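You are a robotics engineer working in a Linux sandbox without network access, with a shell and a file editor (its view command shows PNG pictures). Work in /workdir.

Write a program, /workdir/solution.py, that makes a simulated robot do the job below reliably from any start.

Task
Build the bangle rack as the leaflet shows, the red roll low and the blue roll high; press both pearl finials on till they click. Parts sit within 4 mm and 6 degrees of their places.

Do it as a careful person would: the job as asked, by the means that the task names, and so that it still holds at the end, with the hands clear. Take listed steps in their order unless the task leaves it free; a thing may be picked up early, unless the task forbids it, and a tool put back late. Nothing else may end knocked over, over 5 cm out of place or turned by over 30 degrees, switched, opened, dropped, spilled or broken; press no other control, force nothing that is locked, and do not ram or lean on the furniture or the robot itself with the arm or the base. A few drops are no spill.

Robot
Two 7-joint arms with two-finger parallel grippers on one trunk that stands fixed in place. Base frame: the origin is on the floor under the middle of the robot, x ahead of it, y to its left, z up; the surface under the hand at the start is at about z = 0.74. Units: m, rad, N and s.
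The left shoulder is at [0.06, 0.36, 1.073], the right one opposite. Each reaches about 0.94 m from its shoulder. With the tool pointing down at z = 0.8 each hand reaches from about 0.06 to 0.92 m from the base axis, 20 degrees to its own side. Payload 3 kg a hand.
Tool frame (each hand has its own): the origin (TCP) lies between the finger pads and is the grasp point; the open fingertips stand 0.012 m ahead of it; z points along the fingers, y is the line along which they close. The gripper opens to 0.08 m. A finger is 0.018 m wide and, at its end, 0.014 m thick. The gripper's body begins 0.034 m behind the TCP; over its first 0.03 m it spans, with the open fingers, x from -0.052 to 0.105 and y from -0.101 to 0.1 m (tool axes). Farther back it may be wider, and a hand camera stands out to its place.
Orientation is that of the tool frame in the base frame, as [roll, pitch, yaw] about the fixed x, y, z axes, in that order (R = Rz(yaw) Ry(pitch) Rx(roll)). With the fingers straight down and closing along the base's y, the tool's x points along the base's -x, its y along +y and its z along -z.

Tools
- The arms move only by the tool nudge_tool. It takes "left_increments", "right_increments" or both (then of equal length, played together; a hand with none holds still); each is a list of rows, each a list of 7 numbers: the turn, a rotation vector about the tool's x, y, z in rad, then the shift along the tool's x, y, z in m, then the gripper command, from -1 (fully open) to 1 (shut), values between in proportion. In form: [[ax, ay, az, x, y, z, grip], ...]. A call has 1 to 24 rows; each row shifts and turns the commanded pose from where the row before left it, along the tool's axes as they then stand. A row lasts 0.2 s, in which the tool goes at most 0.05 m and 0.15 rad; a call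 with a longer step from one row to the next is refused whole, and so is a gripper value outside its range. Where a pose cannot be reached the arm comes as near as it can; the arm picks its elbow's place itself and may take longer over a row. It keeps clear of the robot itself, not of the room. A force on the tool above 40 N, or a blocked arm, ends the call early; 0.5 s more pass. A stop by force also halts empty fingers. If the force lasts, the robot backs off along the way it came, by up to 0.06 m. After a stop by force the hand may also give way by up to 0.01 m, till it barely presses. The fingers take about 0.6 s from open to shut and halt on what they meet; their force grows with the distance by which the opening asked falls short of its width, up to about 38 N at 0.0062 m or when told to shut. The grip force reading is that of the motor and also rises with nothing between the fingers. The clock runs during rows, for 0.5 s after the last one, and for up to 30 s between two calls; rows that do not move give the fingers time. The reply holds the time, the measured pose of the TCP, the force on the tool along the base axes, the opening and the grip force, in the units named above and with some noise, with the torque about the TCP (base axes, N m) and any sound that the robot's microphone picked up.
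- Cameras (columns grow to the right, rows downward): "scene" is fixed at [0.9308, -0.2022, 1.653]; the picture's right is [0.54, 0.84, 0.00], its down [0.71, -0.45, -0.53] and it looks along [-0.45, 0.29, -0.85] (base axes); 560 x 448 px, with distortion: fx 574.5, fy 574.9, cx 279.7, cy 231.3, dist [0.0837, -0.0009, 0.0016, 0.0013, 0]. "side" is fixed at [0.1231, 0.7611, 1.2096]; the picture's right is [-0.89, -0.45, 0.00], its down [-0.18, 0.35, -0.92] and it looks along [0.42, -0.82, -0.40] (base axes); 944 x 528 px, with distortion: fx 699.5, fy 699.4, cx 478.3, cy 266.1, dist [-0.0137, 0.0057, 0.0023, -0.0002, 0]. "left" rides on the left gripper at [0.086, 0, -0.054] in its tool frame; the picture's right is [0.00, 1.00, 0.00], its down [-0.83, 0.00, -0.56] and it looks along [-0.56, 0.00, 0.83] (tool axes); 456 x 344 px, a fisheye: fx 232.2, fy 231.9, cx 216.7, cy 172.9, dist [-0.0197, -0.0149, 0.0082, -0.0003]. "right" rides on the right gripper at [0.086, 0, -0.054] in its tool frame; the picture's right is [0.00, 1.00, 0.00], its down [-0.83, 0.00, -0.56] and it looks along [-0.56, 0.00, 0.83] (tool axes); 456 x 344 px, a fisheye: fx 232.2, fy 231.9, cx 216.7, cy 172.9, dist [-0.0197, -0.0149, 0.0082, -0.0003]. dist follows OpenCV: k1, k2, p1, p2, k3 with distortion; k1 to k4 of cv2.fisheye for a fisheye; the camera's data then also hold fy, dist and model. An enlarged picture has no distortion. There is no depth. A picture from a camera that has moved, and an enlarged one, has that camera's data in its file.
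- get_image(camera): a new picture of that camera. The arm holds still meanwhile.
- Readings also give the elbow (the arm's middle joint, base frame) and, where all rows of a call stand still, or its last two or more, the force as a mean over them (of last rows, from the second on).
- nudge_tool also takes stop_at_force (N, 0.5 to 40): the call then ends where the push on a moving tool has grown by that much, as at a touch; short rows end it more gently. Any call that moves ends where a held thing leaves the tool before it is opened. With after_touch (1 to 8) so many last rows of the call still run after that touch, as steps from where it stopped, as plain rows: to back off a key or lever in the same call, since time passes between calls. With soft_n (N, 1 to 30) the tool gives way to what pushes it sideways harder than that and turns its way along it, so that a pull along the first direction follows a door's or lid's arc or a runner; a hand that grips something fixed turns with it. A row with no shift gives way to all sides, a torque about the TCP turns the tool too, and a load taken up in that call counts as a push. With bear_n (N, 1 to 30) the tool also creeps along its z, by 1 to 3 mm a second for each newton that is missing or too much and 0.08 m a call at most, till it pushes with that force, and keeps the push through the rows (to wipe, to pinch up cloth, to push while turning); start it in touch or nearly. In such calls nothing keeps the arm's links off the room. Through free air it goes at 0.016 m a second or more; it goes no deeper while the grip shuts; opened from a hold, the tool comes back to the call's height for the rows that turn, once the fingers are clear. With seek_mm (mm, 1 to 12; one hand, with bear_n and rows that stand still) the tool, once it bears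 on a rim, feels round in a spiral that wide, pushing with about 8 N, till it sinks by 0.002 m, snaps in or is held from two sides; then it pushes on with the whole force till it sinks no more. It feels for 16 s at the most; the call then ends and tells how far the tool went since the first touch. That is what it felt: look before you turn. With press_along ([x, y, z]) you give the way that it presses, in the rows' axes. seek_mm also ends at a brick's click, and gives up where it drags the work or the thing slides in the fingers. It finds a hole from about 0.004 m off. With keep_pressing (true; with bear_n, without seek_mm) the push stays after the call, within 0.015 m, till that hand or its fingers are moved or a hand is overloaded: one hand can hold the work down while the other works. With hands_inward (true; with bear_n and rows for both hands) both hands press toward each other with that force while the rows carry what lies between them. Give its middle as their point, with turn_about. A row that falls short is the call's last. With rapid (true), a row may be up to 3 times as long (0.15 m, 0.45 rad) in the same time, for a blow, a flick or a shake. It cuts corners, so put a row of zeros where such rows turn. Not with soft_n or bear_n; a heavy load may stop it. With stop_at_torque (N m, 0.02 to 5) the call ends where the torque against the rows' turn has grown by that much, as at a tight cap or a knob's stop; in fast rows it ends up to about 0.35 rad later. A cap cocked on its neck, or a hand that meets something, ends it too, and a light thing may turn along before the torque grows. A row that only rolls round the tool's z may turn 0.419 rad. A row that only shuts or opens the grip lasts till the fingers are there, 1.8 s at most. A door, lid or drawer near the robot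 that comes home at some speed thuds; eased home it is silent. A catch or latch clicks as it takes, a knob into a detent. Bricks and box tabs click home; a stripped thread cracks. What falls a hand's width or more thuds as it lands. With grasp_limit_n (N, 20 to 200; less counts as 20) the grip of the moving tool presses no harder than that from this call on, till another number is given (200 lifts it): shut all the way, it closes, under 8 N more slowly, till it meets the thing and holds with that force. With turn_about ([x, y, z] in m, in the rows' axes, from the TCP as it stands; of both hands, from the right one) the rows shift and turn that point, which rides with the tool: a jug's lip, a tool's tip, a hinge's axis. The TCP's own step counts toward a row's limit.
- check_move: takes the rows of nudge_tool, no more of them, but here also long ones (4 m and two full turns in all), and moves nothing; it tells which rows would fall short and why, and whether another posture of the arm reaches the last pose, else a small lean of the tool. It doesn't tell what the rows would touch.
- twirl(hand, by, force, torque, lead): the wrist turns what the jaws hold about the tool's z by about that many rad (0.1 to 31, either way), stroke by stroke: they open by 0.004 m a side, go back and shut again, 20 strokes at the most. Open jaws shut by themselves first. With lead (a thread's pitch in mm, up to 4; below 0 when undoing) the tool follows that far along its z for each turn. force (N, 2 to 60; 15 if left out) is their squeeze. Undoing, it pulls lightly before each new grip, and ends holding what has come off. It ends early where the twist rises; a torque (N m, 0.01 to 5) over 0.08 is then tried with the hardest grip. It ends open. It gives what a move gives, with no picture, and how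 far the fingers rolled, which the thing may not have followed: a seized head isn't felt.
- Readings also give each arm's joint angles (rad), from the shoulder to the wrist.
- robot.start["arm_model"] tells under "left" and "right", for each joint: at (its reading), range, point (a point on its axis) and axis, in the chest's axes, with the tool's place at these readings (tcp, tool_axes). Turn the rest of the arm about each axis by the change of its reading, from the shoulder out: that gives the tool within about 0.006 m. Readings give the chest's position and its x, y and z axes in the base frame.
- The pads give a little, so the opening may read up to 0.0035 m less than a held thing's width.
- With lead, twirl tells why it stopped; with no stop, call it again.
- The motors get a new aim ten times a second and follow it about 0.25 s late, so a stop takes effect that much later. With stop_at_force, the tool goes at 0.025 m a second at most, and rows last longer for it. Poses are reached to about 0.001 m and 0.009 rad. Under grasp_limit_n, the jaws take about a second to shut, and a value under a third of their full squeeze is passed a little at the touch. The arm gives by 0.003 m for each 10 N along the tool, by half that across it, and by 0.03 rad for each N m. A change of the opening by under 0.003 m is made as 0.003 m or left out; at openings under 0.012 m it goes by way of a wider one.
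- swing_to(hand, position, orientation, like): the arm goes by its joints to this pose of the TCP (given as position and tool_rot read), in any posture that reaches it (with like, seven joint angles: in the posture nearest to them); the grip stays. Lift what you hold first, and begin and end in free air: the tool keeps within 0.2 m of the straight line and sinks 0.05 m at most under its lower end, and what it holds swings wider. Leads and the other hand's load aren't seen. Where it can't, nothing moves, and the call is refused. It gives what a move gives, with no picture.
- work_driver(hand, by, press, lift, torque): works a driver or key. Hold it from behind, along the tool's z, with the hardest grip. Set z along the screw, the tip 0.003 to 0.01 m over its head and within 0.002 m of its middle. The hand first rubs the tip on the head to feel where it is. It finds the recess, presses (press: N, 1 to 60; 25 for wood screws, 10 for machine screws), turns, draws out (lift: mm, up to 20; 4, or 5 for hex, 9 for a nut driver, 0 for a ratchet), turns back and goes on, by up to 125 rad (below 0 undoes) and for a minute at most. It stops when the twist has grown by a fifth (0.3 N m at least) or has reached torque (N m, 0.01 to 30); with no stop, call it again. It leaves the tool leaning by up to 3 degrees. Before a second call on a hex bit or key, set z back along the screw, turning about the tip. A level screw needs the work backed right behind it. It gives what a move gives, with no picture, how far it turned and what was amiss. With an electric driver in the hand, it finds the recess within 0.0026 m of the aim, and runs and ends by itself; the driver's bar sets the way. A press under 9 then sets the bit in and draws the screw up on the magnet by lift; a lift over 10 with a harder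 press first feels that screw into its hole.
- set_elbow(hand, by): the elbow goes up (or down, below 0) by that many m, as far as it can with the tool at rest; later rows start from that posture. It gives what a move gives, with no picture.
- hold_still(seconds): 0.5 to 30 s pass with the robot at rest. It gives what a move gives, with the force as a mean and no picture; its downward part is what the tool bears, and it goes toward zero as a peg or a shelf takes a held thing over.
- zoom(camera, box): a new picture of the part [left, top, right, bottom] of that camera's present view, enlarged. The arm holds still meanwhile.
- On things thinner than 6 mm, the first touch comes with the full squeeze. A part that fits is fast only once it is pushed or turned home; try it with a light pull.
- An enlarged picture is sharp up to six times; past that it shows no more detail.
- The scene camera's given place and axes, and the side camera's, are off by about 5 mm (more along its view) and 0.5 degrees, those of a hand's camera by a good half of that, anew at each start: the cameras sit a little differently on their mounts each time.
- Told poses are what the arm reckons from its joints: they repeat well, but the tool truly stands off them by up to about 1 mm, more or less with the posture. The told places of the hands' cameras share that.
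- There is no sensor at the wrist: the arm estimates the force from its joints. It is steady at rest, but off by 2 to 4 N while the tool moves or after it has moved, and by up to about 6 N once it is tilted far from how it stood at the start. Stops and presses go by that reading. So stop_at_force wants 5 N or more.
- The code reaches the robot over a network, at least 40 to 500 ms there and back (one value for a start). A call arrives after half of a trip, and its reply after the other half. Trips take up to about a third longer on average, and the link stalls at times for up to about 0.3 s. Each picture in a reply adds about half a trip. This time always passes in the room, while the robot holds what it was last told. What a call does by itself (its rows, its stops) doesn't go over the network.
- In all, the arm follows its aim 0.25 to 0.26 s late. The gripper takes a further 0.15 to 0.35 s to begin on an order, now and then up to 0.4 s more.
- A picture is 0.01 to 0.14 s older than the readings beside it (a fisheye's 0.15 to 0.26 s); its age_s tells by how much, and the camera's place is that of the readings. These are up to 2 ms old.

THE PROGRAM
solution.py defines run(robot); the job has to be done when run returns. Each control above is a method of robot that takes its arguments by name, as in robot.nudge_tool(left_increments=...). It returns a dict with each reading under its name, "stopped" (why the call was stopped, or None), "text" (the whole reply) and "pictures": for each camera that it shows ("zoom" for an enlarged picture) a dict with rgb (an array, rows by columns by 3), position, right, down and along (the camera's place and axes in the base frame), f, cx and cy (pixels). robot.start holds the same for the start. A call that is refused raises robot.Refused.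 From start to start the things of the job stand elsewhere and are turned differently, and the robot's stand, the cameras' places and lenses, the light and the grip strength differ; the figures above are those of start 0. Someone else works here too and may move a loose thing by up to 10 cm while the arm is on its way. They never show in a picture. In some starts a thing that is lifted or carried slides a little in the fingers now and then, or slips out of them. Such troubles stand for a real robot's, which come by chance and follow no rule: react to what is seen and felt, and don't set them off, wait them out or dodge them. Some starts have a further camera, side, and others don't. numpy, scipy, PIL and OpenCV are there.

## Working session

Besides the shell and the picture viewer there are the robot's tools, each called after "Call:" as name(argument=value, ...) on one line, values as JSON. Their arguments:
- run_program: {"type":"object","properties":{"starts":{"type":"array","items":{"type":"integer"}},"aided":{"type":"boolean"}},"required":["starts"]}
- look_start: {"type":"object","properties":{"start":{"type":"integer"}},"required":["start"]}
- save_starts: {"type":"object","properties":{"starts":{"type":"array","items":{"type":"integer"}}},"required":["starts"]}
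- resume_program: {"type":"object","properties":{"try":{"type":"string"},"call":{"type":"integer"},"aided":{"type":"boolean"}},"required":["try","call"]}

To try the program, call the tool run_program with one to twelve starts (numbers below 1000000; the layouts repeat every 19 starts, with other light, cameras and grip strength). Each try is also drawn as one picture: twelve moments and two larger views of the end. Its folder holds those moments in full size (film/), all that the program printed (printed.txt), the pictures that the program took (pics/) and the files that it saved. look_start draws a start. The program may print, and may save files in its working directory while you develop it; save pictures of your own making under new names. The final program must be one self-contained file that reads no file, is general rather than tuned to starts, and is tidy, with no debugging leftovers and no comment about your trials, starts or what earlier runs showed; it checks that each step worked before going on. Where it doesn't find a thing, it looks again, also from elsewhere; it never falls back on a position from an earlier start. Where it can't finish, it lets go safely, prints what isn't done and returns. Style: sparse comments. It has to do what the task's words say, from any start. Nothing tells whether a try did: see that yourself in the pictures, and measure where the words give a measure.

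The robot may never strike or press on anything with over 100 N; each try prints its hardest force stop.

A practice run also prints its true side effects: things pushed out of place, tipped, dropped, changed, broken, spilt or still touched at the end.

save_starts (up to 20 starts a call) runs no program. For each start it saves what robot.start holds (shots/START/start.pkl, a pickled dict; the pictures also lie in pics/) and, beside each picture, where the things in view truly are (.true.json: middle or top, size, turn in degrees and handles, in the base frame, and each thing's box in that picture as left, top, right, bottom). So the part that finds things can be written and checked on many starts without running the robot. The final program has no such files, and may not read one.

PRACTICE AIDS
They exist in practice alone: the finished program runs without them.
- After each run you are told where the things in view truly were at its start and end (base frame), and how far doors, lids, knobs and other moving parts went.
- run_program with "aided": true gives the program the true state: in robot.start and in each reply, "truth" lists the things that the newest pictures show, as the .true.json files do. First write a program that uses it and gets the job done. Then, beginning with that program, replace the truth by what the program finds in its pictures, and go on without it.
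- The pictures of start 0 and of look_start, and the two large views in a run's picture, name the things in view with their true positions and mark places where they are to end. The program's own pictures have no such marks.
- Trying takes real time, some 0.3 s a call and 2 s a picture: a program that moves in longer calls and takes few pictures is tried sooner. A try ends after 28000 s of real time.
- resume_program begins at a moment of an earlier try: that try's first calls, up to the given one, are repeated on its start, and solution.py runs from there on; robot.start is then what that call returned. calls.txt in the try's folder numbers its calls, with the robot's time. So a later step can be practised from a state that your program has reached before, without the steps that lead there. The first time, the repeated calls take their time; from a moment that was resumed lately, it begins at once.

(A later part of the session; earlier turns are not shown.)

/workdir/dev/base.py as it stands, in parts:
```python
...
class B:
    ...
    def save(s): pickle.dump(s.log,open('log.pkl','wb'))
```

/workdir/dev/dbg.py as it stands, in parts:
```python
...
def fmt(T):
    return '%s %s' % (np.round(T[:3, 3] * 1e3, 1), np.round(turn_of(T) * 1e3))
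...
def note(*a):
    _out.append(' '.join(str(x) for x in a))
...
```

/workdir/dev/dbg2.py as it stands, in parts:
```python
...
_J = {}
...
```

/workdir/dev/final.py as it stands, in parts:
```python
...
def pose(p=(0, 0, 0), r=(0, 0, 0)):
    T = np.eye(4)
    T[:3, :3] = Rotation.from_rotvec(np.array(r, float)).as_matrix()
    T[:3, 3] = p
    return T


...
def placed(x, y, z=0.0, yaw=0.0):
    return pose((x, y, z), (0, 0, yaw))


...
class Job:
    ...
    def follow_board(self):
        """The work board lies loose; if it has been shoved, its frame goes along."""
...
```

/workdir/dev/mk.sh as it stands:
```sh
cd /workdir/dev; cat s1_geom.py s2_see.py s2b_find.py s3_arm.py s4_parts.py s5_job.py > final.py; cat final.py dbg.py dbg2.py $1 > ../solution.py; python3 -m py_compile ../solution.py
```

Call:
run_program(starts=[2003,2011,3019,3038,3075], aided=true)

```text
start 2003: the program ran to its end; ended at 581 s after 400 calls; force stops 0; side effects: none; picture: runs/035_start2003/film.png
truly, at the start (base frame, m): rack end middle [0.683, 0.09, 0.822], turned -90.0 degrees; rack end middle [0.673, -0.21, 0.822], turned 90.0 degrees; tie rail middle [0.528, -0.06, 0.766], turned -90.0 degrees; bangle roll middle [0.517, 0.37, 0.755], turned -153.0 degrees; bangle roll middle [0.523, -0.324, 0.767], turned 76.0 degrees; pearl finial middle [0.5, -0.044, 0.76], turned 39.0 degrees; pearl finial middle [0.765, -0.252, 0.76], turned 128.0 degrees; rack plinth middle [0.638, -0.06, 0.763], turned -90.0 degrees; grey work board middle [0.638, -0.06, 0.755], turned -90.0 degrees; bangle rack leaflet middle [0.944, -0.044, 0.873], turned -78.0 degrees
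truly, at the end (base frame, m): rack end middle [0.643, 0.015, 0.826], turned -90.0 degrees; rack end middle [0.644, -0.135, 0.826], turned -90.0 degrees; tie rail middle [0.639, -0.06, 0.855], turned -90.0 degrees; bangle roll middle [0.596, -0.06, 0.839], turned -90.0 degrees; bangle roll middle [0.681, -0.059, 0.879], turned 90.0 degrees; pearl finial middle [0.698, 0.015, 0.897], turned 57.0 degrees; pearl finial middle [0.699, -0.135, 0.897], turned 128.0 degrees
the rack is built

start 2011: the program ran to its end; ended at 619 s after 414 calls; force stops 0; side effects: none; picture: runs/035_start2011/film.png
truly, at the start (base frame, m): rack end middle [0.583, 0.19, 0.822], turned -90.0 degrees; rack end middle [0.573, -0.11, 0.822], turned 90.0 degrees; tie rail middle [0.428, 0.04, 0.766], turned -90.0 degrees; bangle roll middle [0.568, 0.267, 0.771], turned -169.0 degrees; bangle roll middle [0.466, -0.229, 0.767], turned 160.0 degrees; pearl finial middle [0.546, 0.331, 0.748], turned -104.0 degrees; pearl finial middle [0.605, 0.164, 0.76], turned -94.0 degrees; rack plinth middle [0.538, 0.04, 0.763], turned -90.0 degrees; grey work board middle [0.538, 0.04, 0.755], turned -90.0 degrees; bangle rack leaflet middle [0.84, 0.095, 0.873], turned -93.0 degrees
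truly, at the end (base frame, m): rack end middle [0.543, 0.115, 0.826], turned -90.0 degrees; rack end middle [0.543, -0.035, 0.826], turned -90.0 degrees; tie rail middle [0.539, 0.041, 0.855], turned -90.0 degrees; bangle roll middle [0.497, 0.04, 0.839], turned 90.0 degrees; bangle roll middle [0.58, 0.04, 0.879], turned 90.0 degrees; pearl finial middle [0.598, 0.115, 0.897], turned -164.0 degrees; pearl finial middle [0.598, -0.035, 0.897], turned -96.0 degrees
the rack is built

start 3019: the program ran to its end; ended at 860 s after 510 calls; force stops 0; side effects: none; picture: runs/035_start3019/film.png
truly, at the start (base frame, m): rack end middle [0.683, 0.19, 0.822], turned -90.0 degrees; rack end middle [0.673, -0.11, 0.822], turned 90.0 degrees; tie rail middle [0.528, 0.04, 0.766], turned -90.0 degrees; bangle roll middle [0.711, 0.314, 0.767], turned 155.0 degrees; bangle roll middle [0.639, -0.354, 0.755], turned 155.0 degrees; pearl finial middle [0.787, 0.128, 0.749], turned -157.0 degrees; pearl finial middle [0.76, 0.007, 0.76], turned 151.0 degrees; rack plinth middle [0.638, 0.04, 0.763], turned -90.0 degrees; grey work board middle [0.638, 0.04, 0.755], turned -90.0 degrees; bangle rack leaflet middle [0.927, 0.065, 0.873], turned -86.0 degrees
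truly, at the end (base frame, m): rack end middle [0.643, 0.115, 0.826], turned -90.0 degrees; rack end middle [0.643, -0.035, 0.826], turned -90.0 degrees; tie rail middle [0.638, 0.04, 0.855], turned -90.0 degrees; bangle roll middle [0.596, 0.04, 0.839], turned 90.0 degrees; bangle roll middle [0.681, 0.039, 0.879], turned 90.0 degrees; pearl finial middle [0.698, 0.115, 0.897], turned -142.0 degrees; pearl finial middle [0.698, -0.035, 0.897], turned 136.0 degrees
the rack is built

start 3038: the program ran to its end; ended at 993 s after 555 calls; force stops 0; side effects: none; picture: runs/035_start3038/film.png
truly, at the start (base frame, m): rack end middle [0.683, 0.19, 0.822], turned -90.0 degrees; rack end middle [0.673, -0.11, 0.822], turned 90.0 degrees; tie rail middle [0.528, 0.04, 0.766], turned -90.0 degrees; bangle roll middle [0.711, 0.314, 0.767], turned 155.0 degrees; bangle roll middle [0.639, -0.354, 0.755], turned 155.0 degrees; pearl finial middle [0.787, 0.128, 0.749], turned -157.0 degrees; pearl finial middle [0.76, 0.007, 0.76], turned 151.0 degrees; thin bangle middle [0.758, 0.72, 0.757], turned -90.0 degrees; bangle rest middle [0.758, 0.72, 0.748], turned -90.0 degrees; rack plinth middle [0.638, 0.04, 0.763], turned -90.0 degrees; grey work board middle [0.638, 0.04, 0.755], turned -90.0 degrees
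truly, at the end (base frame, m): rack end middle [0.643, 0.115, 0.826], turned -90.0 degrees; rack end middle [0.643, -0.035, 0.826], turned -90.0 degrees; tie rail middle [0.639, 0.041, 0.855], turned -90.0 degrees; bangle roll middle [0.596, 0.04, 0.839], turned 90.0 degrees; bangle roll middle [0.68, 0.04, 0.879], turned 90.0 degrees; pearl finial middle [0.698, 0.115, 0.897], turned -61.0 degrees; pearl finial middle [0.698, -0.034, 0.897], turned 129.0 degrees
trouble: the left hand was stopped: stopped in row 17 (left hand): the | the rack is built

start 3075: the program ran to its end; ended at 636 s after 421 calls; force stops 0; side effects: none; picture: runs/035_start3075/film.png
truly, at the start (base frame, m): rack end middle [0.583, 0.19, 0.822], turned -90.0 degrees; rack end middle [0.573, -0.11, 0.822], turned 90.0 degrees; tie rail middle [0.428, 0.04, 0.766], turned -90.0 degrees; bangle roll middle [0.568, 0.267, 0.771], turned -169.0 degrees; bangle roll middle [0.466, -0.229, 0.767], turned 160.0 degrees; pearl finial middle [0.546, 0.331, 0.748], turned -104.0 degrees; pearl finial middle [0.605, 0.164, 0.76], turned -94.0 degrees; rack plinth middle [0.538, 0.04, 0.763], turned -90.0 degrees; grey work board middle [0.538, 0.04, 0.755], turned -90.0 degrees; bangle rack leaflet middle [0.84, 0.095, 0.873], turned -93.0 degrees
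truly, at the end (base frame, m): rack end middle [0.543, 0.115, 0.827], turned -90.0 degrees; rack end middle [0.543, -0.035, 0.826], turned -90.0 degrees; tie rail middle [0.538, 0.04, 0.855], turned -90.0 degrees; bangle roll middle [0.496, 0.04, 0.839], turned 90.0 degrees; bangle roll middle [0.581, 0.041, 0.879], turned 90.0 degrees; pearl finial middle [0.598, -0.035, 0.897], turned -53.0 degrees; pearl finial middle [0.598, 0.115, 0.897], turned -129.0 degrees
the rack is built
```

```bash
cd /workdir; for s in 2003 2011 3019 3038 3075; do echo == $s; grep -E ">>|follow_board|match_board|stopped|calibrate|heard: snap" runs/035_start$s/notes.txt | cut -c1-260; done
```

```text
== 2003
   match_board 0.58 [644.  16.   0.] [0. 0. 0.]
   match_board 0.86 [636. -60.   0.] [0. 0. 0.]
   match_board 0.87 [2. 2. 0.] [0. 0. 0.]
#29 t41 calibrate left sh 0.99 board [-0.6  0.2  0.7] [ 0.  0. -0.]
   match_board 0.90 [ 2. -2.  0.] [0. 0. 0.]
#60 t86 calibrate right sh 0.96 board [-0.2  0.2 -0. ] [-0. -0.  0.]
   #333 nudge_tool ['heard: snap']
   #390 nudge_tool ['heard: snap']
#396 follow_board L85 sh 0.99 moved [0. 0. 0.] [ 0. -0. -0.]
>> the rack is built
== 2011
   match_board 0.93 [544.  40.   0.] [0. 0. 0.]
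   match_board 0.87 [-10.   2.   0.] [0. 0. 0.]
#26 t38 calibrate left sh 0.96 board [-0.1  0.1  0.7] [0. 0. 1.]
   match_board 0.90 [ 0. -4.  0.] [0. 0. 0.]
#57 t81 calibrate right sh 0.95 board [-0.2  0.7  0.6] [ 0.  0. -1.]
   #332 nudge_tool ['heard: snap']
#370 follow_board L78 sh 0.91 moved [ 0. -0.  0.] [ 0.  0. -0.]
   #403 nudge_tool ['heard: snap']
#410 follow_board L86 sh 0.94 moved [ 0. -0.  0.] [ 0.  0. -0.]
>> the rack is built
== 3019
   match_board 0.92 [620.  40.   0.] [0. 0. 0.]
   match_board 0.88 [16.  0.  0.] [0. 0. 0.]
#26 t41 calibrate left sh 0.99 board [-0.3 -0.   0.3] [-1.  0.  1.]
   match_board 0.88 [18.  0.  0.] [0. 0. 0.]
#57 t88 calibrate right sh 0.97 board [0.  0.8 0.9] [1. 0. 1.]
#128 follow_board L28 sh 0.98 moved [-0. -0.  0.] [0. 0. 0.]
#181 follow_board L38 sh 0.98 moved [-0. -0.  0.] [0. 0. 0.]
   #463 nudge_tool ['heard: snap']
   #499 nudge_tool ['heard: snap']
#506 follow_board L104 sh 0.97 moved [-0. -0.  0.] [0. 0. 0.]
>> the rack is built
== 3038
   match_board 0.93 [640.  44.   0.] [0. 0. 0.]
   match_board 0.87 [ 0. -2.  0.] [0. 0. 0.]
#26 t46 calibrate left sh 0.97 board [ 0. -0.  1.] [ 0. -0.  0.]
   match_board 0.87 [ 2. -2.  0.] [  0.   0. -52.]
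#57 t99 calibrate right sh 0.97 board [-0.   0.4  0.6] [ 0. -0. -0.]
#126 follow_board L28 sh 0.99 moved [0. 0. 0.] [-0.  0.  0.]
   #169 nudge_tool ['stopped in row 17 (left hand): the held thing left the tool; the commanded pose is now the measured one']
>> trouble: the left hand was stopped: stopped in row 17 (left hand): the held thing left the tool; the commanded pose is now the measured one
#175 follow_board L37 sh 0.98 moved [0. 0. 0.] [-0.  0.  0.]
   #443 nudge_tool ['heard: snap']
#477 follow_board L99 sh 0.97 moved [0. 0. 0.] [-0.  0.  0.]
#513 follow_board L106 sh 0.99 moved [0. 0. 0.] [-0.  0.  0.]
   #544 nudge_tool ['heard: snap']
#551 follow_board L114 sh 0.96 moved [0. 0. 0.] [-0.  0.  0.]
>> the rack is built
== 3075
   match_board 0.59 [540.  56.   0.] [0. 0. 0.]
   match_board 0.90 [536.  40.   0.] [0. 0. 0.]
   match_board 0.87 [ 0. -4.  0.] [0. 0. 0.]
#29 t40 calibrate left sh 0.99 board [ 0.3 -0.   1.6] [-0. -0.  3.]
   match_board 0.88 [4. 2. 0.] [0. 0. 0.]
#60 t85 calibrate right sh 0.95 board [0.2 0.  0.6] [ 0. -0.  2.]
#344 follow_board L73 sh 0.94 moved [0. 0. 0.] [-0.  0. -0.]
   #376 nudge_tool ['heard: snap']
   #410 nudge_tool ['heard: snap']
#417 follow_board L88 sh 0.93 moved [0. 0. 0.] [-0.  0. -0.]
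>> the rack is built
```

```bash
cd /workdir/dev; cat > shove.py <<'EOF'
_bd = Job.build
def _bd2(self, part):
    _bd(self, part)
    k = self.parts.index(part)
    if k in (0, 2, 4):
        d = {0: placed(0.005, -0.003, 0, 0.017), 2: placed(-0.003, 0.0, 0, 0.0), 4: placed(0.002, 0.007, 0, -0.03)}[k]
        for a in self.arms: a.eye.board = a.eye.board @ d
        note('SHOVE', fmt(d))
        self.follow_board()
        note('   board now', [fmt(pose(-_J['P']) @ a.eye.board) for a in self.arms])
Job.build = _bd2
EOF
sh mk.sh shove.py
```

```text
(no output)
```

Call:
run_program(starts=[2004,2008], aided=true)

```text
start 2004: the program ran to its end; ended at 652 s after 416 calls; force stops 0; side effects: none; picture: runs/036_start2004/film.png
truly, at the start (base frame, m): rack end middle [0.583, 0.19, 0.822], turned -90.0 degrees; rack end middle [0.573, -0.11, 0.822], turned 90.0 degrees; tie rail middle [0.428, 0.04, 0.766], turned -90.0 degrees; bangle roll middle [0.626, 0.418, 0.755], turned -61.0 degrees; bangle roll middle [0.649, 0.036, 0.767], turned -88.0 degrees; pearl finial middle [0.407, -0.092, 0.76], turned -138.0 degrees; pearl finial middle [0.531, -0.177, 0.76], turned 15.0 degrees; rack plinth middle [0.538, 0.04, 0.763], turned -90.0 degrees; grey work board middle [0.538, 0.04, 0.755], turned -90.0 degrees; bangle rack leaflet middle [0.826, 0.092, 0.873], turned -97.0 degrees
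truly, at the end (base frame, m): rack end middle [0.543, 0.115, 0.826], turned -90.0 degrees; rack end middle [0.543, -0.035, 0.827], turned -90.0 degrees; tie rail middle [0.539, 0.04, 0.855], turned -90.0 degrees; bangle roll middle [0.497, 0.039, 0.839], turned -90.0 degrees; bangle roll middle [0.58, 0.04, 0.879], turned -90.0 degrees; pearl finial middle [0.598, 0.116, 0.897], turned -140.0 degrees; pearl finial middle [0.598, -0.036, 0.897], turned -14.0 degrees
the rack is built

start 2008: the program ran to its end; ended at 603 s after 418 calls; force stops 0; side effects: none; picture: runs/036_start2008/film.png
truly, at the start (base frame, m): rack end middle [0.633, 0.09, 0.822], turned -90.0 degrees; rack end middle [0.623, -0.21, 0.822], turned 90.0 degrees; tie rail middle [0.478, -0.06, 0.766], turned -90.0 degrees; bangle roll middle [0.573, 0.136, 0.767], turned 167.0 degrees; bangle roll middle [0.532, -0.26, 0.767], turned -169.0 degrees; pearl finial middle [0.706, -0.032, 0.76], turned 39.0 degrees; pearl finial middle [0.655, -0.337, 0.76], turned 154.0 degrees; rack plinth middle [0.588, -0.06, 0.763], turned -90.0 degrees; grey work board middle [0.588, -0.06, 0.755], turned -90.0 degrees
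truly, at the end (base frame, m): rack end middle [0.593, 0.016, 0.827], turned -90.0 degrees; rack end middle [0.593, -0.135, 0.826], turned -90.0 degrees; tie rail middle [0.589, -0.059, 0.855], turned -90.0 degrees; bangle roll middle [0.546, -0.06, 0.839], turned 90.0 degrees; bangle roll middle [0.631, -0.06, 0.879], turned -90.0 degrees; pearl finial middle [0.648, -0.135, 0.897], turned 40.0 degrees; pearl finial middle [0.648, 0.017, 0.897], turned 129.0 degrees
the rack is built
```

```bash
cd /workdir; for s in 2004 2008; do echo == $s; grep -E ">>|follow_board|SHOVE|board now|stopped|calibrate|heard: snap" runs/036_start$s/notes.txt | cut -c1-260; done
```

```text
== 2004
#27 t42 calibrate left sh 0.99 board [-0.5 -0.2  0.7] [-0.  0. -0.]
#58 t88 calibrate right sh 0.95 board [0.  0.5 1.2] [ 0. -0.  2.]
SHOVE [ 5. -3.  0.] [ 0.  0. 17.]
#135 follow_board L30 sh 0.98 moved [-5.4  2.8 -0. ] [  0.  -0. -19.]
   board now ['[-0.9 -0.5  0.7] [-0.  0. -2.]', '[-0.4  0.2  1.2] [ 0. -0.  1.]']
SHOVE [-3.  0.  0.] [0. 0. 0.]
#226 follow_board L49 sh 0.96 moved [ 3.7 -0.2 -0. ] [-0. -0.  0.]
   board now ['[-0.2 -0.7  0.7] [-0.  0. -2.]', '[ 0.3 -0.   1.2] [ 0. -0.  1.]']
SHOVE [2. 7. 0.] [  0.   0. -30.]
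#315 follow_board L68 sh 0.82 moved [-1.4 -7.  -0. ] [ 0. -0. 29.]
   board now ['[ 0.2 -0.7  0.7] [-0.  0. -3.]', '[0.6 0.  1.2] [ 0. -0. -0.]']
   #347 nudge_tool ['heard: snap']
   #405 nudge_tool ['heard: snap']
#411 follow_board L87 sh 0.95 moved [-0.  0. -0.] [-0. -0. -0.]
>> the rack is built
== 2008
#26 t36 calibrate left sh 0.96 board [0.2 0.2 0.9] [ 0. -0.  3.]
#57 t78 calibrate right sh 0.95 board [-0.4 -0.4  0.7] [-0.  0. -2.]
SHOVE [ 5. -3.  0.] [ 0.  0. 17.]
#134 follow_board L30 sh 0.96 moved [-5.   2.4 -0. ] [ -0.   0. -17.]
   board now ['[ 0.1 -0.4  0.9] [ 0. -0.  3.]', '[-0.5 -1.1  0.7] [-0.  0. -2.]']
SHOVE [-3.  0.  0.] [0. 0. 0.]
#226 follow_board L49 sh 0.94 moved [ 3.6 -0.2 -0. ] [-0. -0.  1.]
   board now ['[ 0.7 -0.6  0.9] [ 0. -0.  3.]', '[ 0.1 -1.3  0.7] [-0.  0. -1.]']
SHOVE [2. 7. 0.] [  0.   0. -30.]
#314 follow_board L68 sh 0.84 moved [-1.3 -6.9 -0. ] [-0. -0. 27.]
   board now ['[ 1.2 -0.5  0.9] [ 0. -0.  0.]', '[ 0.6 -1.1  0.7] [-0.  0. -4.]']
   #346 nudge_tool ['heard: snap']
   #407 nudge_tool ['heard: snap']
#413 follow_board L87 sh 0.97 moved [ 0.  0. -0.] [ 0.  0. -0.]
>> the rack is built
```

```bash
cd /workdir/dev; sh mk.sh; cp final.py ../solution.py; cp final.py final_037.py; grep -nE "open\(|pickle|truth|note\(|import " ../solution.py; wc -l ../solution.py
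```

```text
6:import copy
7:from itertools import islice, product
9:import cv2
10:import numpy as np
11:from scipy.ndimage import uniform_filter1d
12:from scipy.signal import fftconvolve
13:from scipy.spatial.transform import Rotation
2303 ../solution.py
```

Call:
run_program(starts=[2012,2013,2014,2015,2016,2017,2018,2019,2020,2021,2022,2023])

```text
start 2012: the program ran to its end; ended at 790 s after 479 calls; force stops 0; side effects: none; picture: runs/037_start2012/film.png
truly, at the start (base frame, m): rack end middle [0.683, 0.19, 0.822], turned -90.0 degrees; rack end middle [0.673, -0.11, 0.822], turned 90.0 degrees; tie rail middle [0.528, 0.04, 0.766], turned -90.0 degrees; bangle roll middle [0.711, 0.314, 0.767], turned 155.0 degrees; bangle roll middle [0.639, -0.354, 0.755], turned 155.0 degrees; pearl finial middle [0.787, 0.128, 0.749], turned -157.0 degrees; pearl finial middle [0.76, 0.007, 0.76], turned 151.0 degrees; rack plinth middle [0.638, 0.04, 0.763], turned -90.0 degrees; grey work board middle [0.638, 0.04, 0.755], turned -90.0 degrees; bangle rack leaflet middle [0.927, 0.065, 0.873], turned -86.0 degrees
truly, at the end (base frame, m): rack end middle [0.643, 0.115, 0.826], turned -90.0 degrees; rack end middle [0.643, -0.035, 0.826], turned -90.0 degrees; tie rail middle [0.639, 0.041, 0.855], turned -90.0 degrees; bangle roll middle [0.596, 0.04, 0.839], turned 90.0 degrees; bangle roll middle [0.681, 0.041, 0.879], turned 90.0 degrees; pearl finial middle [0.698, 0.115, 0.897], turned -157.0 degrees; pearl finial middle [0.698, -0.035, 0.897], turned 151.0 degrees
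the rack is built

start 2013: the program ran to its end; ended at 774 s after 524 calls; force stops 0; side effects: none; picture: runs/037_start2013/film.png
truly, at the start (base frame, m): rack end middle [0.533, 0.19, 0.822], turned -90.0 degrees; rack end middle [0.523, -0.11, 0.822], turned 90.0 degrees; tie rail middle [0.378, 0.04, 0.766], turned -90.0 degrees; bangle roll middle [0.421, 0.317, 0.767], turned -5.0 degrees; bangle roll middle [0.382, -0.181, 0.767], turned 115.0 degrees; pearl finial middle [0.653, 0.193, 0.748], turned 116.0 degrees; pearl finial middle [0.424, 0.226, 0.76], turned 80.0 degrees; bangle rack leaflet middle [0.759, -0.032, 0.873], turned -89.0 degrees; rack plinth middle [0.488, 0.04, 0.763], turned -90.0 degrees; grey work board middle [0.488, 0.04, 0.755], turned -90.0 degrees
truly, at the end (base frame, m): rack end middle [0.493, 0.115, 0.826], turned -90.0 degrees; rack end middle [0.493, -0.035, 0.826], turned -90.0 degrees; tie rail middle [0.489, 0.04, 0.855], turned -90.0 degrees; bangle roll middle [0.447, 0.04, 0.839], turned -90.0 degrees; bangle roll middle [0.531, 0.04, 0.879], turned 90.0 degrees; pearl finial middle [0.548, -0.035, 0.897], turned 67.0 degrees; pearl finial middle [0.548, 0.115, 0.897], turned 64.0 degrees
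trouble: the finial is not seen where it lay
the rack is built

start 2014: the program ran to its end; ended at 834 s after 541 calls; force stops 0; side effects: none; picture: runs/037_start2014/film.png
truly, at the start (base frame, m): rack end middle [0.583, 0.19, 0.822], turned -90.0 degrees; rack end middle [0.573, -0.11, 0.822], turned 90.0 degrees; tie rail middle [0.428, 0.04, 0.766], turned -90.0 degrees; bangle roll middle [0.508, 0.275, 0.771], turned -15.0 degrees; bangle roll middle [0.541, -0.255, 0.765], turned -95.0 degrees; pearl finial middle [0.387, 0.033, 0.748], turned 174.0 degrees; pearl finial middle [0.403, -0.006, 0.76], turned -99.0 degrees; rack plinth middle [0.538, 0.04, 0.763], turned -90.0 degrees; bangle rack leaflet middle [0.843, 0.131, 0.873], turned -89.0 degrees; grey work board middle [0.538, 0.04, 0.755], turned -90.0 degrees
truly, at the end (base frame, m): rack end middle [0.543, 0.115, 0.826], turned -90.0 degrees; rack end middle [0.543, -0.035, 0.826], turned -90.0 degrees; tie rail middle [0.538, 0.04, 0.855], turned -90.0 degrees; bangle roll middle [0.496, 0.039, 0.839], turned -90.0 degrees; bangle roll middle [0.581, 0.04, 0.879], turned -90.0 degrees; pearl finial middle [0.598, 0.115, 0.897], turned 64.0 degrees; pearl finial middle [0.598, -0.035, 0.897], turned -140.0 degrees
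the rack is built

start 2015: the program ran to its end; ended at 790 s after 478 calls; force stops 0; side effects: none; picture: runs/037_start2015/film.png
truly, at the start (base frame, m): rack end middle [0.583, 0.19, 0.822], turned -90.0 degrees; rack end middle [0.573, -0.11, 0.822], turned 90.0 degrees; tie rail middle [0.428, 0.04, 0.766], turned -90.0 degrees; bangle roll middle [0.523, 0.307, 0.767], turned 7.0 degrees; bangle roll middle [0.528, -0.17, 0.767], turned -13.0 degrees; pearl finial middle [0.664, 0.236, 0.76], turned -129.0 degrees; pearl finial middle [0.36, 0.125, 0.749], turned 56.0 degrees; rack plinth middle [0.538, 0.04, 0.763], turned -90.0 degrees; grey work board middle [0.538, 0.04, 0.755], turned -90.0 degrees; bangle rack leaflet middle [0.804, 0.102, 0.873], turned -88.0 degrees
truly, at the end (base frame, m): rack end middle [0.543, 0.115, 0.826], turned -90.0 degrees; rack end middle [0.543, -0.035, 0.826], turned -90.0 degrees; tie rail middle [0.538, 0.04, 0.855], turned -90.0 degrees; bangle roll middle [0.497, 0.04, 0.839], turned -90.0 degrees; bangle roll middle [0.581, 0.039, 0.879], turned -90.0 degrees; pearl finial middle [0.598, 0.115, 0.897], turned -114.0 degrees; pearl finial middle [0.598, -0.035, 0.897], turned -11.0 degrees
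the rack is built

start 2016: the program ran to its end; ended at 720 s after 495 calls; force stops 0; side effects: none; picture: runs/037_start2016/film.png
truly, at the start (base frame, m): rack end middle [0.533, 0.14, 0.822], turned -90.0 degrees; rack end middle [0.523, -0.16, 0.822], turned 90.0 degrees; tie rail middle [0.378, -0.01, 0.766], turned -90.0 degrees; bangle roll middle [0.553, 0.396, 0.755], turned -16.0 degrees; bangle roll middle [0.377, -0.235, 0.767], turned 56.0 degrees; pearl finial middle [0.323, 0.052, 0.748], turned -142.0 degrees; pearl finial middle [0.513, -0.304, 0.748], turned 60.0 degrees; rack plinth middle [0.488, -0.01, 0.763], turned -90.0 degrees; grey work board middle [0.488, -0.01, 0.755], turned -90.0 degrees; bangle rack leaflet middle [0.801, -0.043, 0.873], turned -97.0 degrees
truly, at the end (base frame, m): rack end middle [0.493, 0.065, 0.826], turned -90.0 degrees; rack end middle [0.493, -0.085, 0.827], turned -90.0 degrees; tie rail middle [0.489, -0.01, 0.855], turned -90.0 degrees; bangle roll middle [0.447, -0.01, 0.839], turned -90.0 degrees; bangle roll middle [0.53, -0.01, 0.879], turned 90.0 degrees; pearl finial middle [0.548, 0.065, 0.897], turned 157.0 degrees; pearl finial middle [0.548, -0.084, 0.897], turned 105.0 degrees
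the rack is built

start 2017: the program ran to its end; ended at 658 s after 433 calls; force stops 0; side effects: none; picture: runs/037_start2017/film.png
truly, at the start (base frame, m): rack end middle [0.583, 0.09, 0.822], turned -90.0 degrees; rack end middle [0.573, -0.21, 0.822], turned 90.0 degrees; tie rail middle [0.428, -0.06, 0.766], turned -90.0 degrees; bangle roll middle [0.443, 0.2, 0.767], turned -123.0 degrees; bangle roll middle [0.558, -0.295, 0.77], turned 0.0 degrees; pearl finial middle [0.421, 0.07, 0.76], turned -61.0 degrees; pearl finial middle [0.542, -0.338, 0.76], turned -60.0 degrees; rack plinth middle [0.538, -0.06, 0.763], turned -90.0 degrees; grey work board middle [0.538, -0.06, 0.755], turned -90.0 degrees; bangle rack leaflet middle [0.796, -0.072, 0.873], turned -89.0 degrees
truly, at the end (base frame, m): rack end middle [0.543, 0.015, 0.826], turned -90.0 degrees; rack end middle [0.543, -0.135, 0.827], turned -90.0 degrees; tie rail middle [0.538, -0.059, 0.855], turned -90.0 degrees; bangle roll middle [0.496, -0.059, 0.839], turned -90.0 degrees; bangle roll middle [0.581, -0.058, 0.879], turned 90.0 degrees; pearl finial middle [0.598, 0.015, 0.897], turned -121.0 degrees; pearl finial middle [0.598, -0.134, 0.897], turned -60.0 degrees
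trouble: the finial is not seen where it lay
the rack is built

start 2018: the program ran to its end; ended at 872 s after 559 calls; force stops 0; side effects: none; picture: runs/037_start2018/film.png
truly, at the start (base frame, m): rack end middle [0.483, 0.19, 0.822], turned -90.0 degrees; rack end middle [0.473, -0.11, 0.822], turned 90.0 degrees; tie rail middle [0.328, 0.04, 0.766], turned -90.0 degrees; bangle roll middle [0.533, 0.44, 0.755], turned 169.0 degrees; bangle roll middle [0.474, -0.246, 0.766], turned 70.0 degrees; pearl finial middle [0.324, 0.259, 0.76], turned 107.0 degrees; pearl finial middle [0.344, -0.083, 0.76], turned 69.0 degrees; rack plinth middle [0.438, 0.04, 0.763], turned -90.0 degrees; grey work board middle [0.438, 0.04, 0.755], turned -90.0 degrees; bangle rack leaflet middle [0.718, -0.032, 0.873], turned -87.0 degrees
truly, at the end (base frame, m): rack end middle [0.443, 0.115, 0.826], turned -90.0 degrees; rack end middle [0.443, -0.034, 0.827], turned -90.0 degrees; tie rail middle [0.438, 0.04, 0.855], turned -90.0 degrees; bangle roll middle [0.396, 0.04, 0.839], turned 90.0 degrees; bangle roll middle [0.48, 0.04, 0.879], turned 90.0 degrees; pearl finial middle [0.498, 0.116, 0.897], turned 131.0 degrees; pearl finial middle [0.498, -0.034, 0.897], turned 114.0 degrees
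trouble: the left hand was stopped: stopped in row 8 (left hand): the held thing left the tool; the commanded pose is now the measured one
trouble: the finial is not seen where it lay
the rack is built

start 2019: the program ran to its end; ended at 812 s after 450 calls; force stops 0; side effects: none; picture: runs/037_start2019/film.png
truly, at the start (base frame, m): rack end middle [0.533, 0.14, 0.822], turned -90.0 degrees; rack end middle [0.523, -0.16, 0.822], turned 90.0 degrees; tie rail middle [0.378, -0.01, 0.766], turned -90.0 degrees; bangle roll middle [0.508, 0.225, 0.77], turned 0.0 degrees; bangle roll middle [0.479, -0.303, 0.765], turned -104.0 degrees; pearl finial middle [0.489, 0.171, 0.76], turned -12.0 degrees; pearl finial middle [0.602, -0.062, 0.76], turned -116.0 degrees; rack plinth middle [0.488, -0.01, 0.763], turned -90.0 degrees; grey work board middle [0.488, -0.01, 0.755], turned -90.0 degrees; bangle rack leaflet middle [0.779, -0.084, 0.873], turned -80.0 degrees
truly, at the end (base frame, m): rack end middle [0.493, 0.065, 0.827], turned -90.0 degrees; rack end middle [0.493, -0.085, 0.826], turned -90.0 degrees; tie rail middle [0.488, -0.01, 0.855], turned -90.0 degrees; bangle roll middle [0.447, -0.011, 0.839], turned -90.0 degrees; bangle roll middle [0.53, -0.011, 0.879], turned -90.0 degrees; pearl finial middle [0.548, -0.085, 0.897], turned 21.0 degrees; pearl finial middle [0.548, 0.064, 0.897], turned -112.0 degrees
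trouble: the finial is not seen where it lay
the rack is built

start 2020: the program ran to its end; ended at 765 s after 510 calls; force stops 0; side effects: none; picture: runs/037_start2020/film.png
truly, at the start (base frame, m): rack end middle [0.633, 0.19, 0.822], turned -90.0 degrees; rack end middle [0.623, -0.11, 0.822], turned 90.0 degrees; tie rail middle [0.478, 0.04, 0.766], turned -90.0 degrees; bangle roll middle [0.509, 0.25, 0.767], turned 97.0 degrees; bangle roll middle [0.614, -0.235, 0.767], turned -105.0 degrees; pearl finial middle [0.459, 0.278, 0.76], turned 4.0 degrees; pearl finial middle [0.424, -0.214, 0.748], turned 51.0 degrees; rack plinth middle [0.588, 0.04, 0.763], turned -90.0 degrees; grey work board middle [0.588, 0.04, 0.755], turned -90.0 degrees; bangle rack leaflet middle [0.877, -0.069, 0.873], turned -101.0 degrees
truly, at the end (base frame, m): rack end middle [0.593, 0.115, 0.826], turned -90.0 degrees; rack end middle [0.593, -0.034, 0.827], turned -90.0 degrees; tie rail middle [0.588, 0.04, 0.855], turned -90.0 degrees; bangle roll middle [0.547, 0.039, 0.839], turned 90.0 degrees; bangle roll middle [0.63, 0.04, 0.879], turned -90.0 degrees; pearl finial middle [0.648, 0.115, 0.897], turned 5.0 degrees; pearl finial middle [0.648, -0.034, 0.897], turned -21.0 degrees
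the rack is built

start 2021: the program ran to its end; ended at 589 s after 388 calls; force stops 0; side effects: none; picture: runs/037_start2021/film.png
truly, at the start (base frame, m): rack end middle [0.533, 0.19, 0.822], turned -90.0 degrees; rack end middle [0.523, -0.11, 0.822], turned 90.0 degrees; tie rail middle [0.378, 0.04, 0.766], turned -90.0 degrees; bangle roll middle [0.433, 0.398, 0.756], turned -109.0 degrees; bangle roll middle [0.424, -0.206, 0.77], turned -161.0 degrees; pearl finial middle [0.364, -0.113, 0.76], turned 97.0 degrees; pearl finial middle [0.612, -0.136, 0.76], turned -108.0 degrees; rack plinth middle [0.488, 0.04, 0.763], turned -90.0 degrees; grey work board middle [0.488, 0.04, 0.755], turned -90.0 degrees; bangle rack leaflet middle [0.781, 0.081, 0.873], turned -88.0 degrees
truly, at the end (base frame, m): rack end middle [0.493, 0.115, 0.826], turned -90.0 degrees; rack end middle [0.493, -0.035, 0.826], turned -90.0 degrees; tie rail middle [0.489, 0.04, 0.855], turned -90.0 degrees; bangle roll middle [0.447, 0.039, 0.839], turned -90.0 degrees; bangle roll middle [0.53, 0.041, 0.879], turned -90.0 degrees; pearl finial middle [0.548, -0.035, 0.897], turned 96.0 degrees; pearl finial middle [0.548, 0.115, 0.897], turned -110.0 degrees
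the rack is built

start 2022: the program ran to its end; ended at 635 s after 431 calls; force stops 0; side effects: none; picture: runs/037_start2022/film.png
truly, at the start (base frame, m): rack end middle [0.683, 0.09, 0.822], turned -90.0 degrees; rack end middle [0.673, -0.21, 0.822], turned 90.0 degrees; tie rail middle [0.528, -0.06, 0.766], turned -90.0 degrees; bangle roll middle [0.517, 0.37, 0.755], turned -153.0 degrees; bangle roll middle [0.523, -0.324, 0.767], turned 76.0 degrees; pearl finial middle [0.5, -0.044, 0.76], turned 39.0 degrees; pearl finial middle [0.765, -0.252, 0.76], turned 128.0 degrees; rack plinth middle [0.638, -0.06, 0.763], turned -90.0 degrees; grey work board middle [0.638, -0.06, 0.755], turned -90.0 degrees; bangle rack leaflet middle [0.944, -0.045, 0.873], turned -78.0 degrees
truly, at the end (base frame, m): rack end middle [0.643, 0.015, 0.826], turned -90.0 degrees; rack end middle [0.643, -0.135, 0.827], turned -90.0 degrees; tie rail middle [0.639, -0.06, 0.855], turned -90.0 degrees; bangle roll middle [0.597, -0.06, 0.839], turned -90.0 degrees; bangle roll middle [0.681, -0.06, 0.879], turned 90.0 degrees; pearl finial middle [0.698, 0.015, 0.897], turned 50.0 degrees; pearl finial middle [0.698, -0.134, 0.897], turned 142.0 degrees
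the rack is built

start 2023: the program ran to its end; ended at 570 s after 389 calls; force stops 0; side effects: none; picture: runs/037_start2023/film.png
truly, at the start (base frame, m): rack end middle [0.583, 0.19, 0.822], turned -90.0 degrees; rack end middle [0.573, -0.11, 0.822], turned 90.0 degrees; tie rail middle [0.428, 0.04, 0.766], turned -90.0 degrees; bangle roll middle [0.626, 0.418, 0.755], turned -61.0 degrees; bangle roll middle [0.649, 0.036, 0.767], turned -88.0 degrees; pearl finial middle [0.407, -0.092, 0.76], turned -138.0 degrees; pearl finial middle [0.531, -0.177, 0.76], turned 15.0 degrees; rack plinth middle [0.538, 0.04, 0.763], turned -90.0 degrees; grey work board middle [0.538, 0.04, 0.755], turned -90.0 degrees
truly, at the end (base frame, m): rack end middle [0.543, 0.115, 0.826], turned -90.0 degrees; rack end middle [0.543, -0.035, 0.826], turned -90.0 degrees; tie rail middle [0.539, 0.041, 0.855], turned -90.0 degrees; bangle roll middle [0.496, 0.04, 0.839], turned -90.0 degrees; bangle roll middle [0.581, 0.042, 0.879], turned -90.0 degrees; pearl finial middle [0.598, 0.115, 0.897], turned -139.0 degrees; pearl finial middle [0.598, -0.035, 0.897], turned -16.0 degrees
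the rack is built
```

```bash
cd /workdir; ls runs/037_start2013 runs/037_start2013/film; ls runs/037_start2013/pics | wc -l; cat runs/037_start2013/printed.txt; sed -n 1,15p runs/037_start2013/calls.txt | cut -c1-200
```

```text
runs/037_start2013:
calls.txt
film
film.png
pics
printed.txt
solution.py

runs/037_start2013/film:
00_0s.png
01_35s.png
02_59s.png
03_105s.png
04_135s.png
05_192s.png
06_242s.png
07_335s.png
08_414s.png
09_571s.png
10_672s.png
11_774s.png
224
trouble: the finial is not seen where it lay
the rack is built
1 1.2 s swing_to
2 3.3 s swing_to
3 4.4 s hold_still
4 4.4 s get_image
5 8.1 s nudge_tool
6 9.1 s hold_still
7 9.2 s get_image
8 9.3 s zoom
9 10.8 s nudge_tool
10 11.9 s hold_still
11 11.9 s zoom
12 17.7 s nudge_tool
13 18.7 s hold_still
14 18.8 s zoom
15 21.6 s nudge_tool
```

View /workdir/runs/037_start2018/film.png

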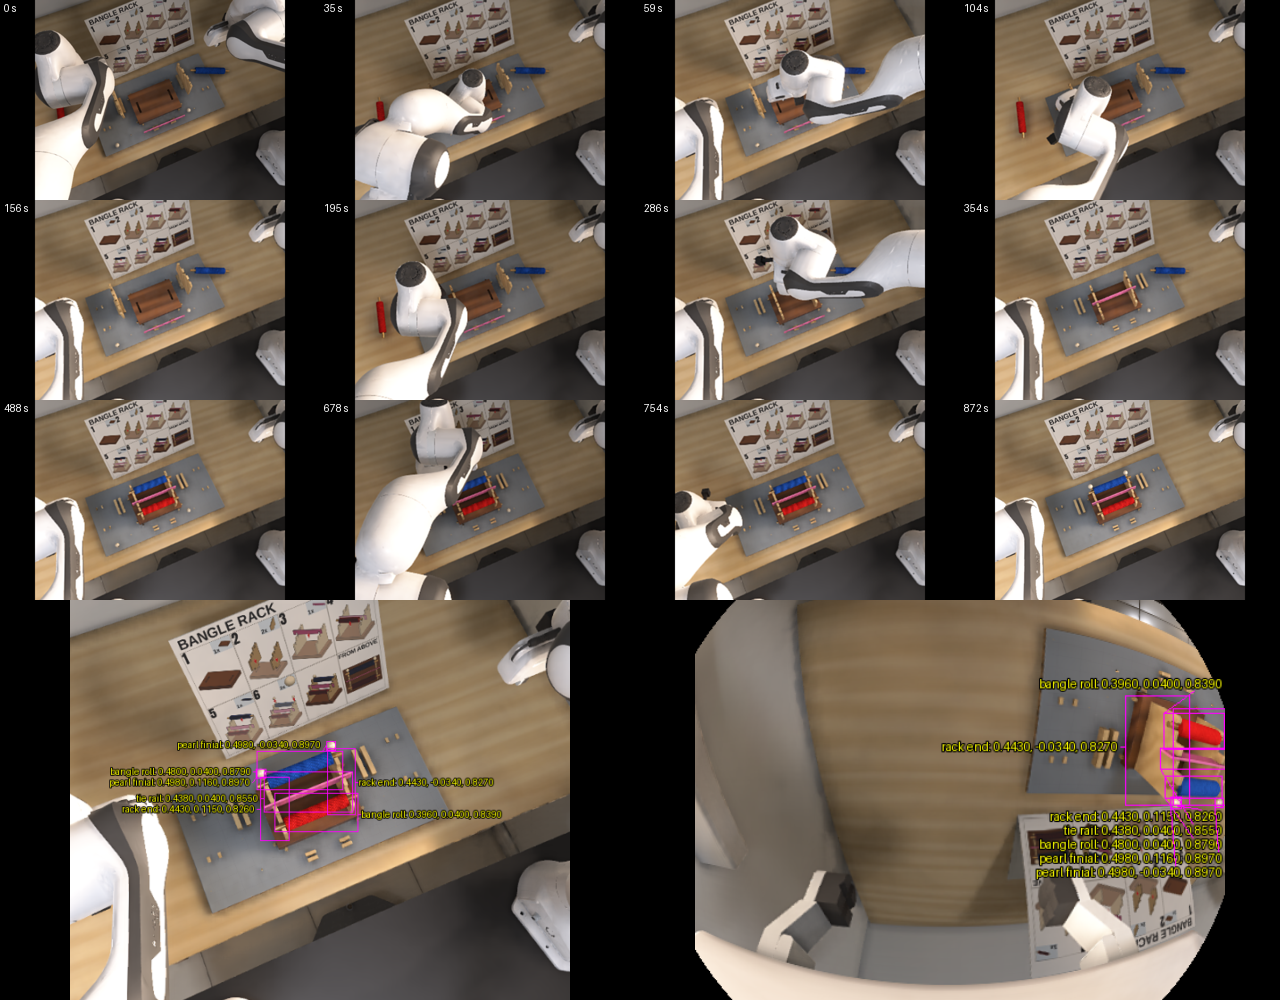

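```bash
cd /workdir; python3 - <<'EOF'
from PIL import Image, ImageDraw
import glob
ims=[]
for s in range(2012,2024):
    f=sorted(glob.glob(f'runs/037_start{s}/film/11_*.png'))[0]
    im=Image.open(f).convert('RGB')
    import numpy as np
    a=np.asarray(im).astype(int)
    m=(a[...,2]>a[...,0]+50)&(a[...,2]>a[...,1]+20)
    r=(a[...,0]>a[...,2]+90)&(a[...,0]>a[...,1]+90)
    import cv2
    k=cv2.blur(m.astype('f4'),(41,41))*cv2.blur(r.astype('f4'),(81,81))
    y,x=np.unravel_index(k.argmax(),k.shape)
    c=im.crop((x-80,y-70,x+80,y+90)).resize((320,320),Image.LANCZOS)
    ImageDraw.Draw(c).text((4,4),str(s),fill='yellow')
    ims.append(c)
S=Image.new('RGB',(1280,960))
for i,c in enumerate(ims): S.paste(c,(i%4*320,i//4*320))
S.save('dev/ends037.png')
EOF
cd dev; sh mk.sh
```

```text
(no output)
```

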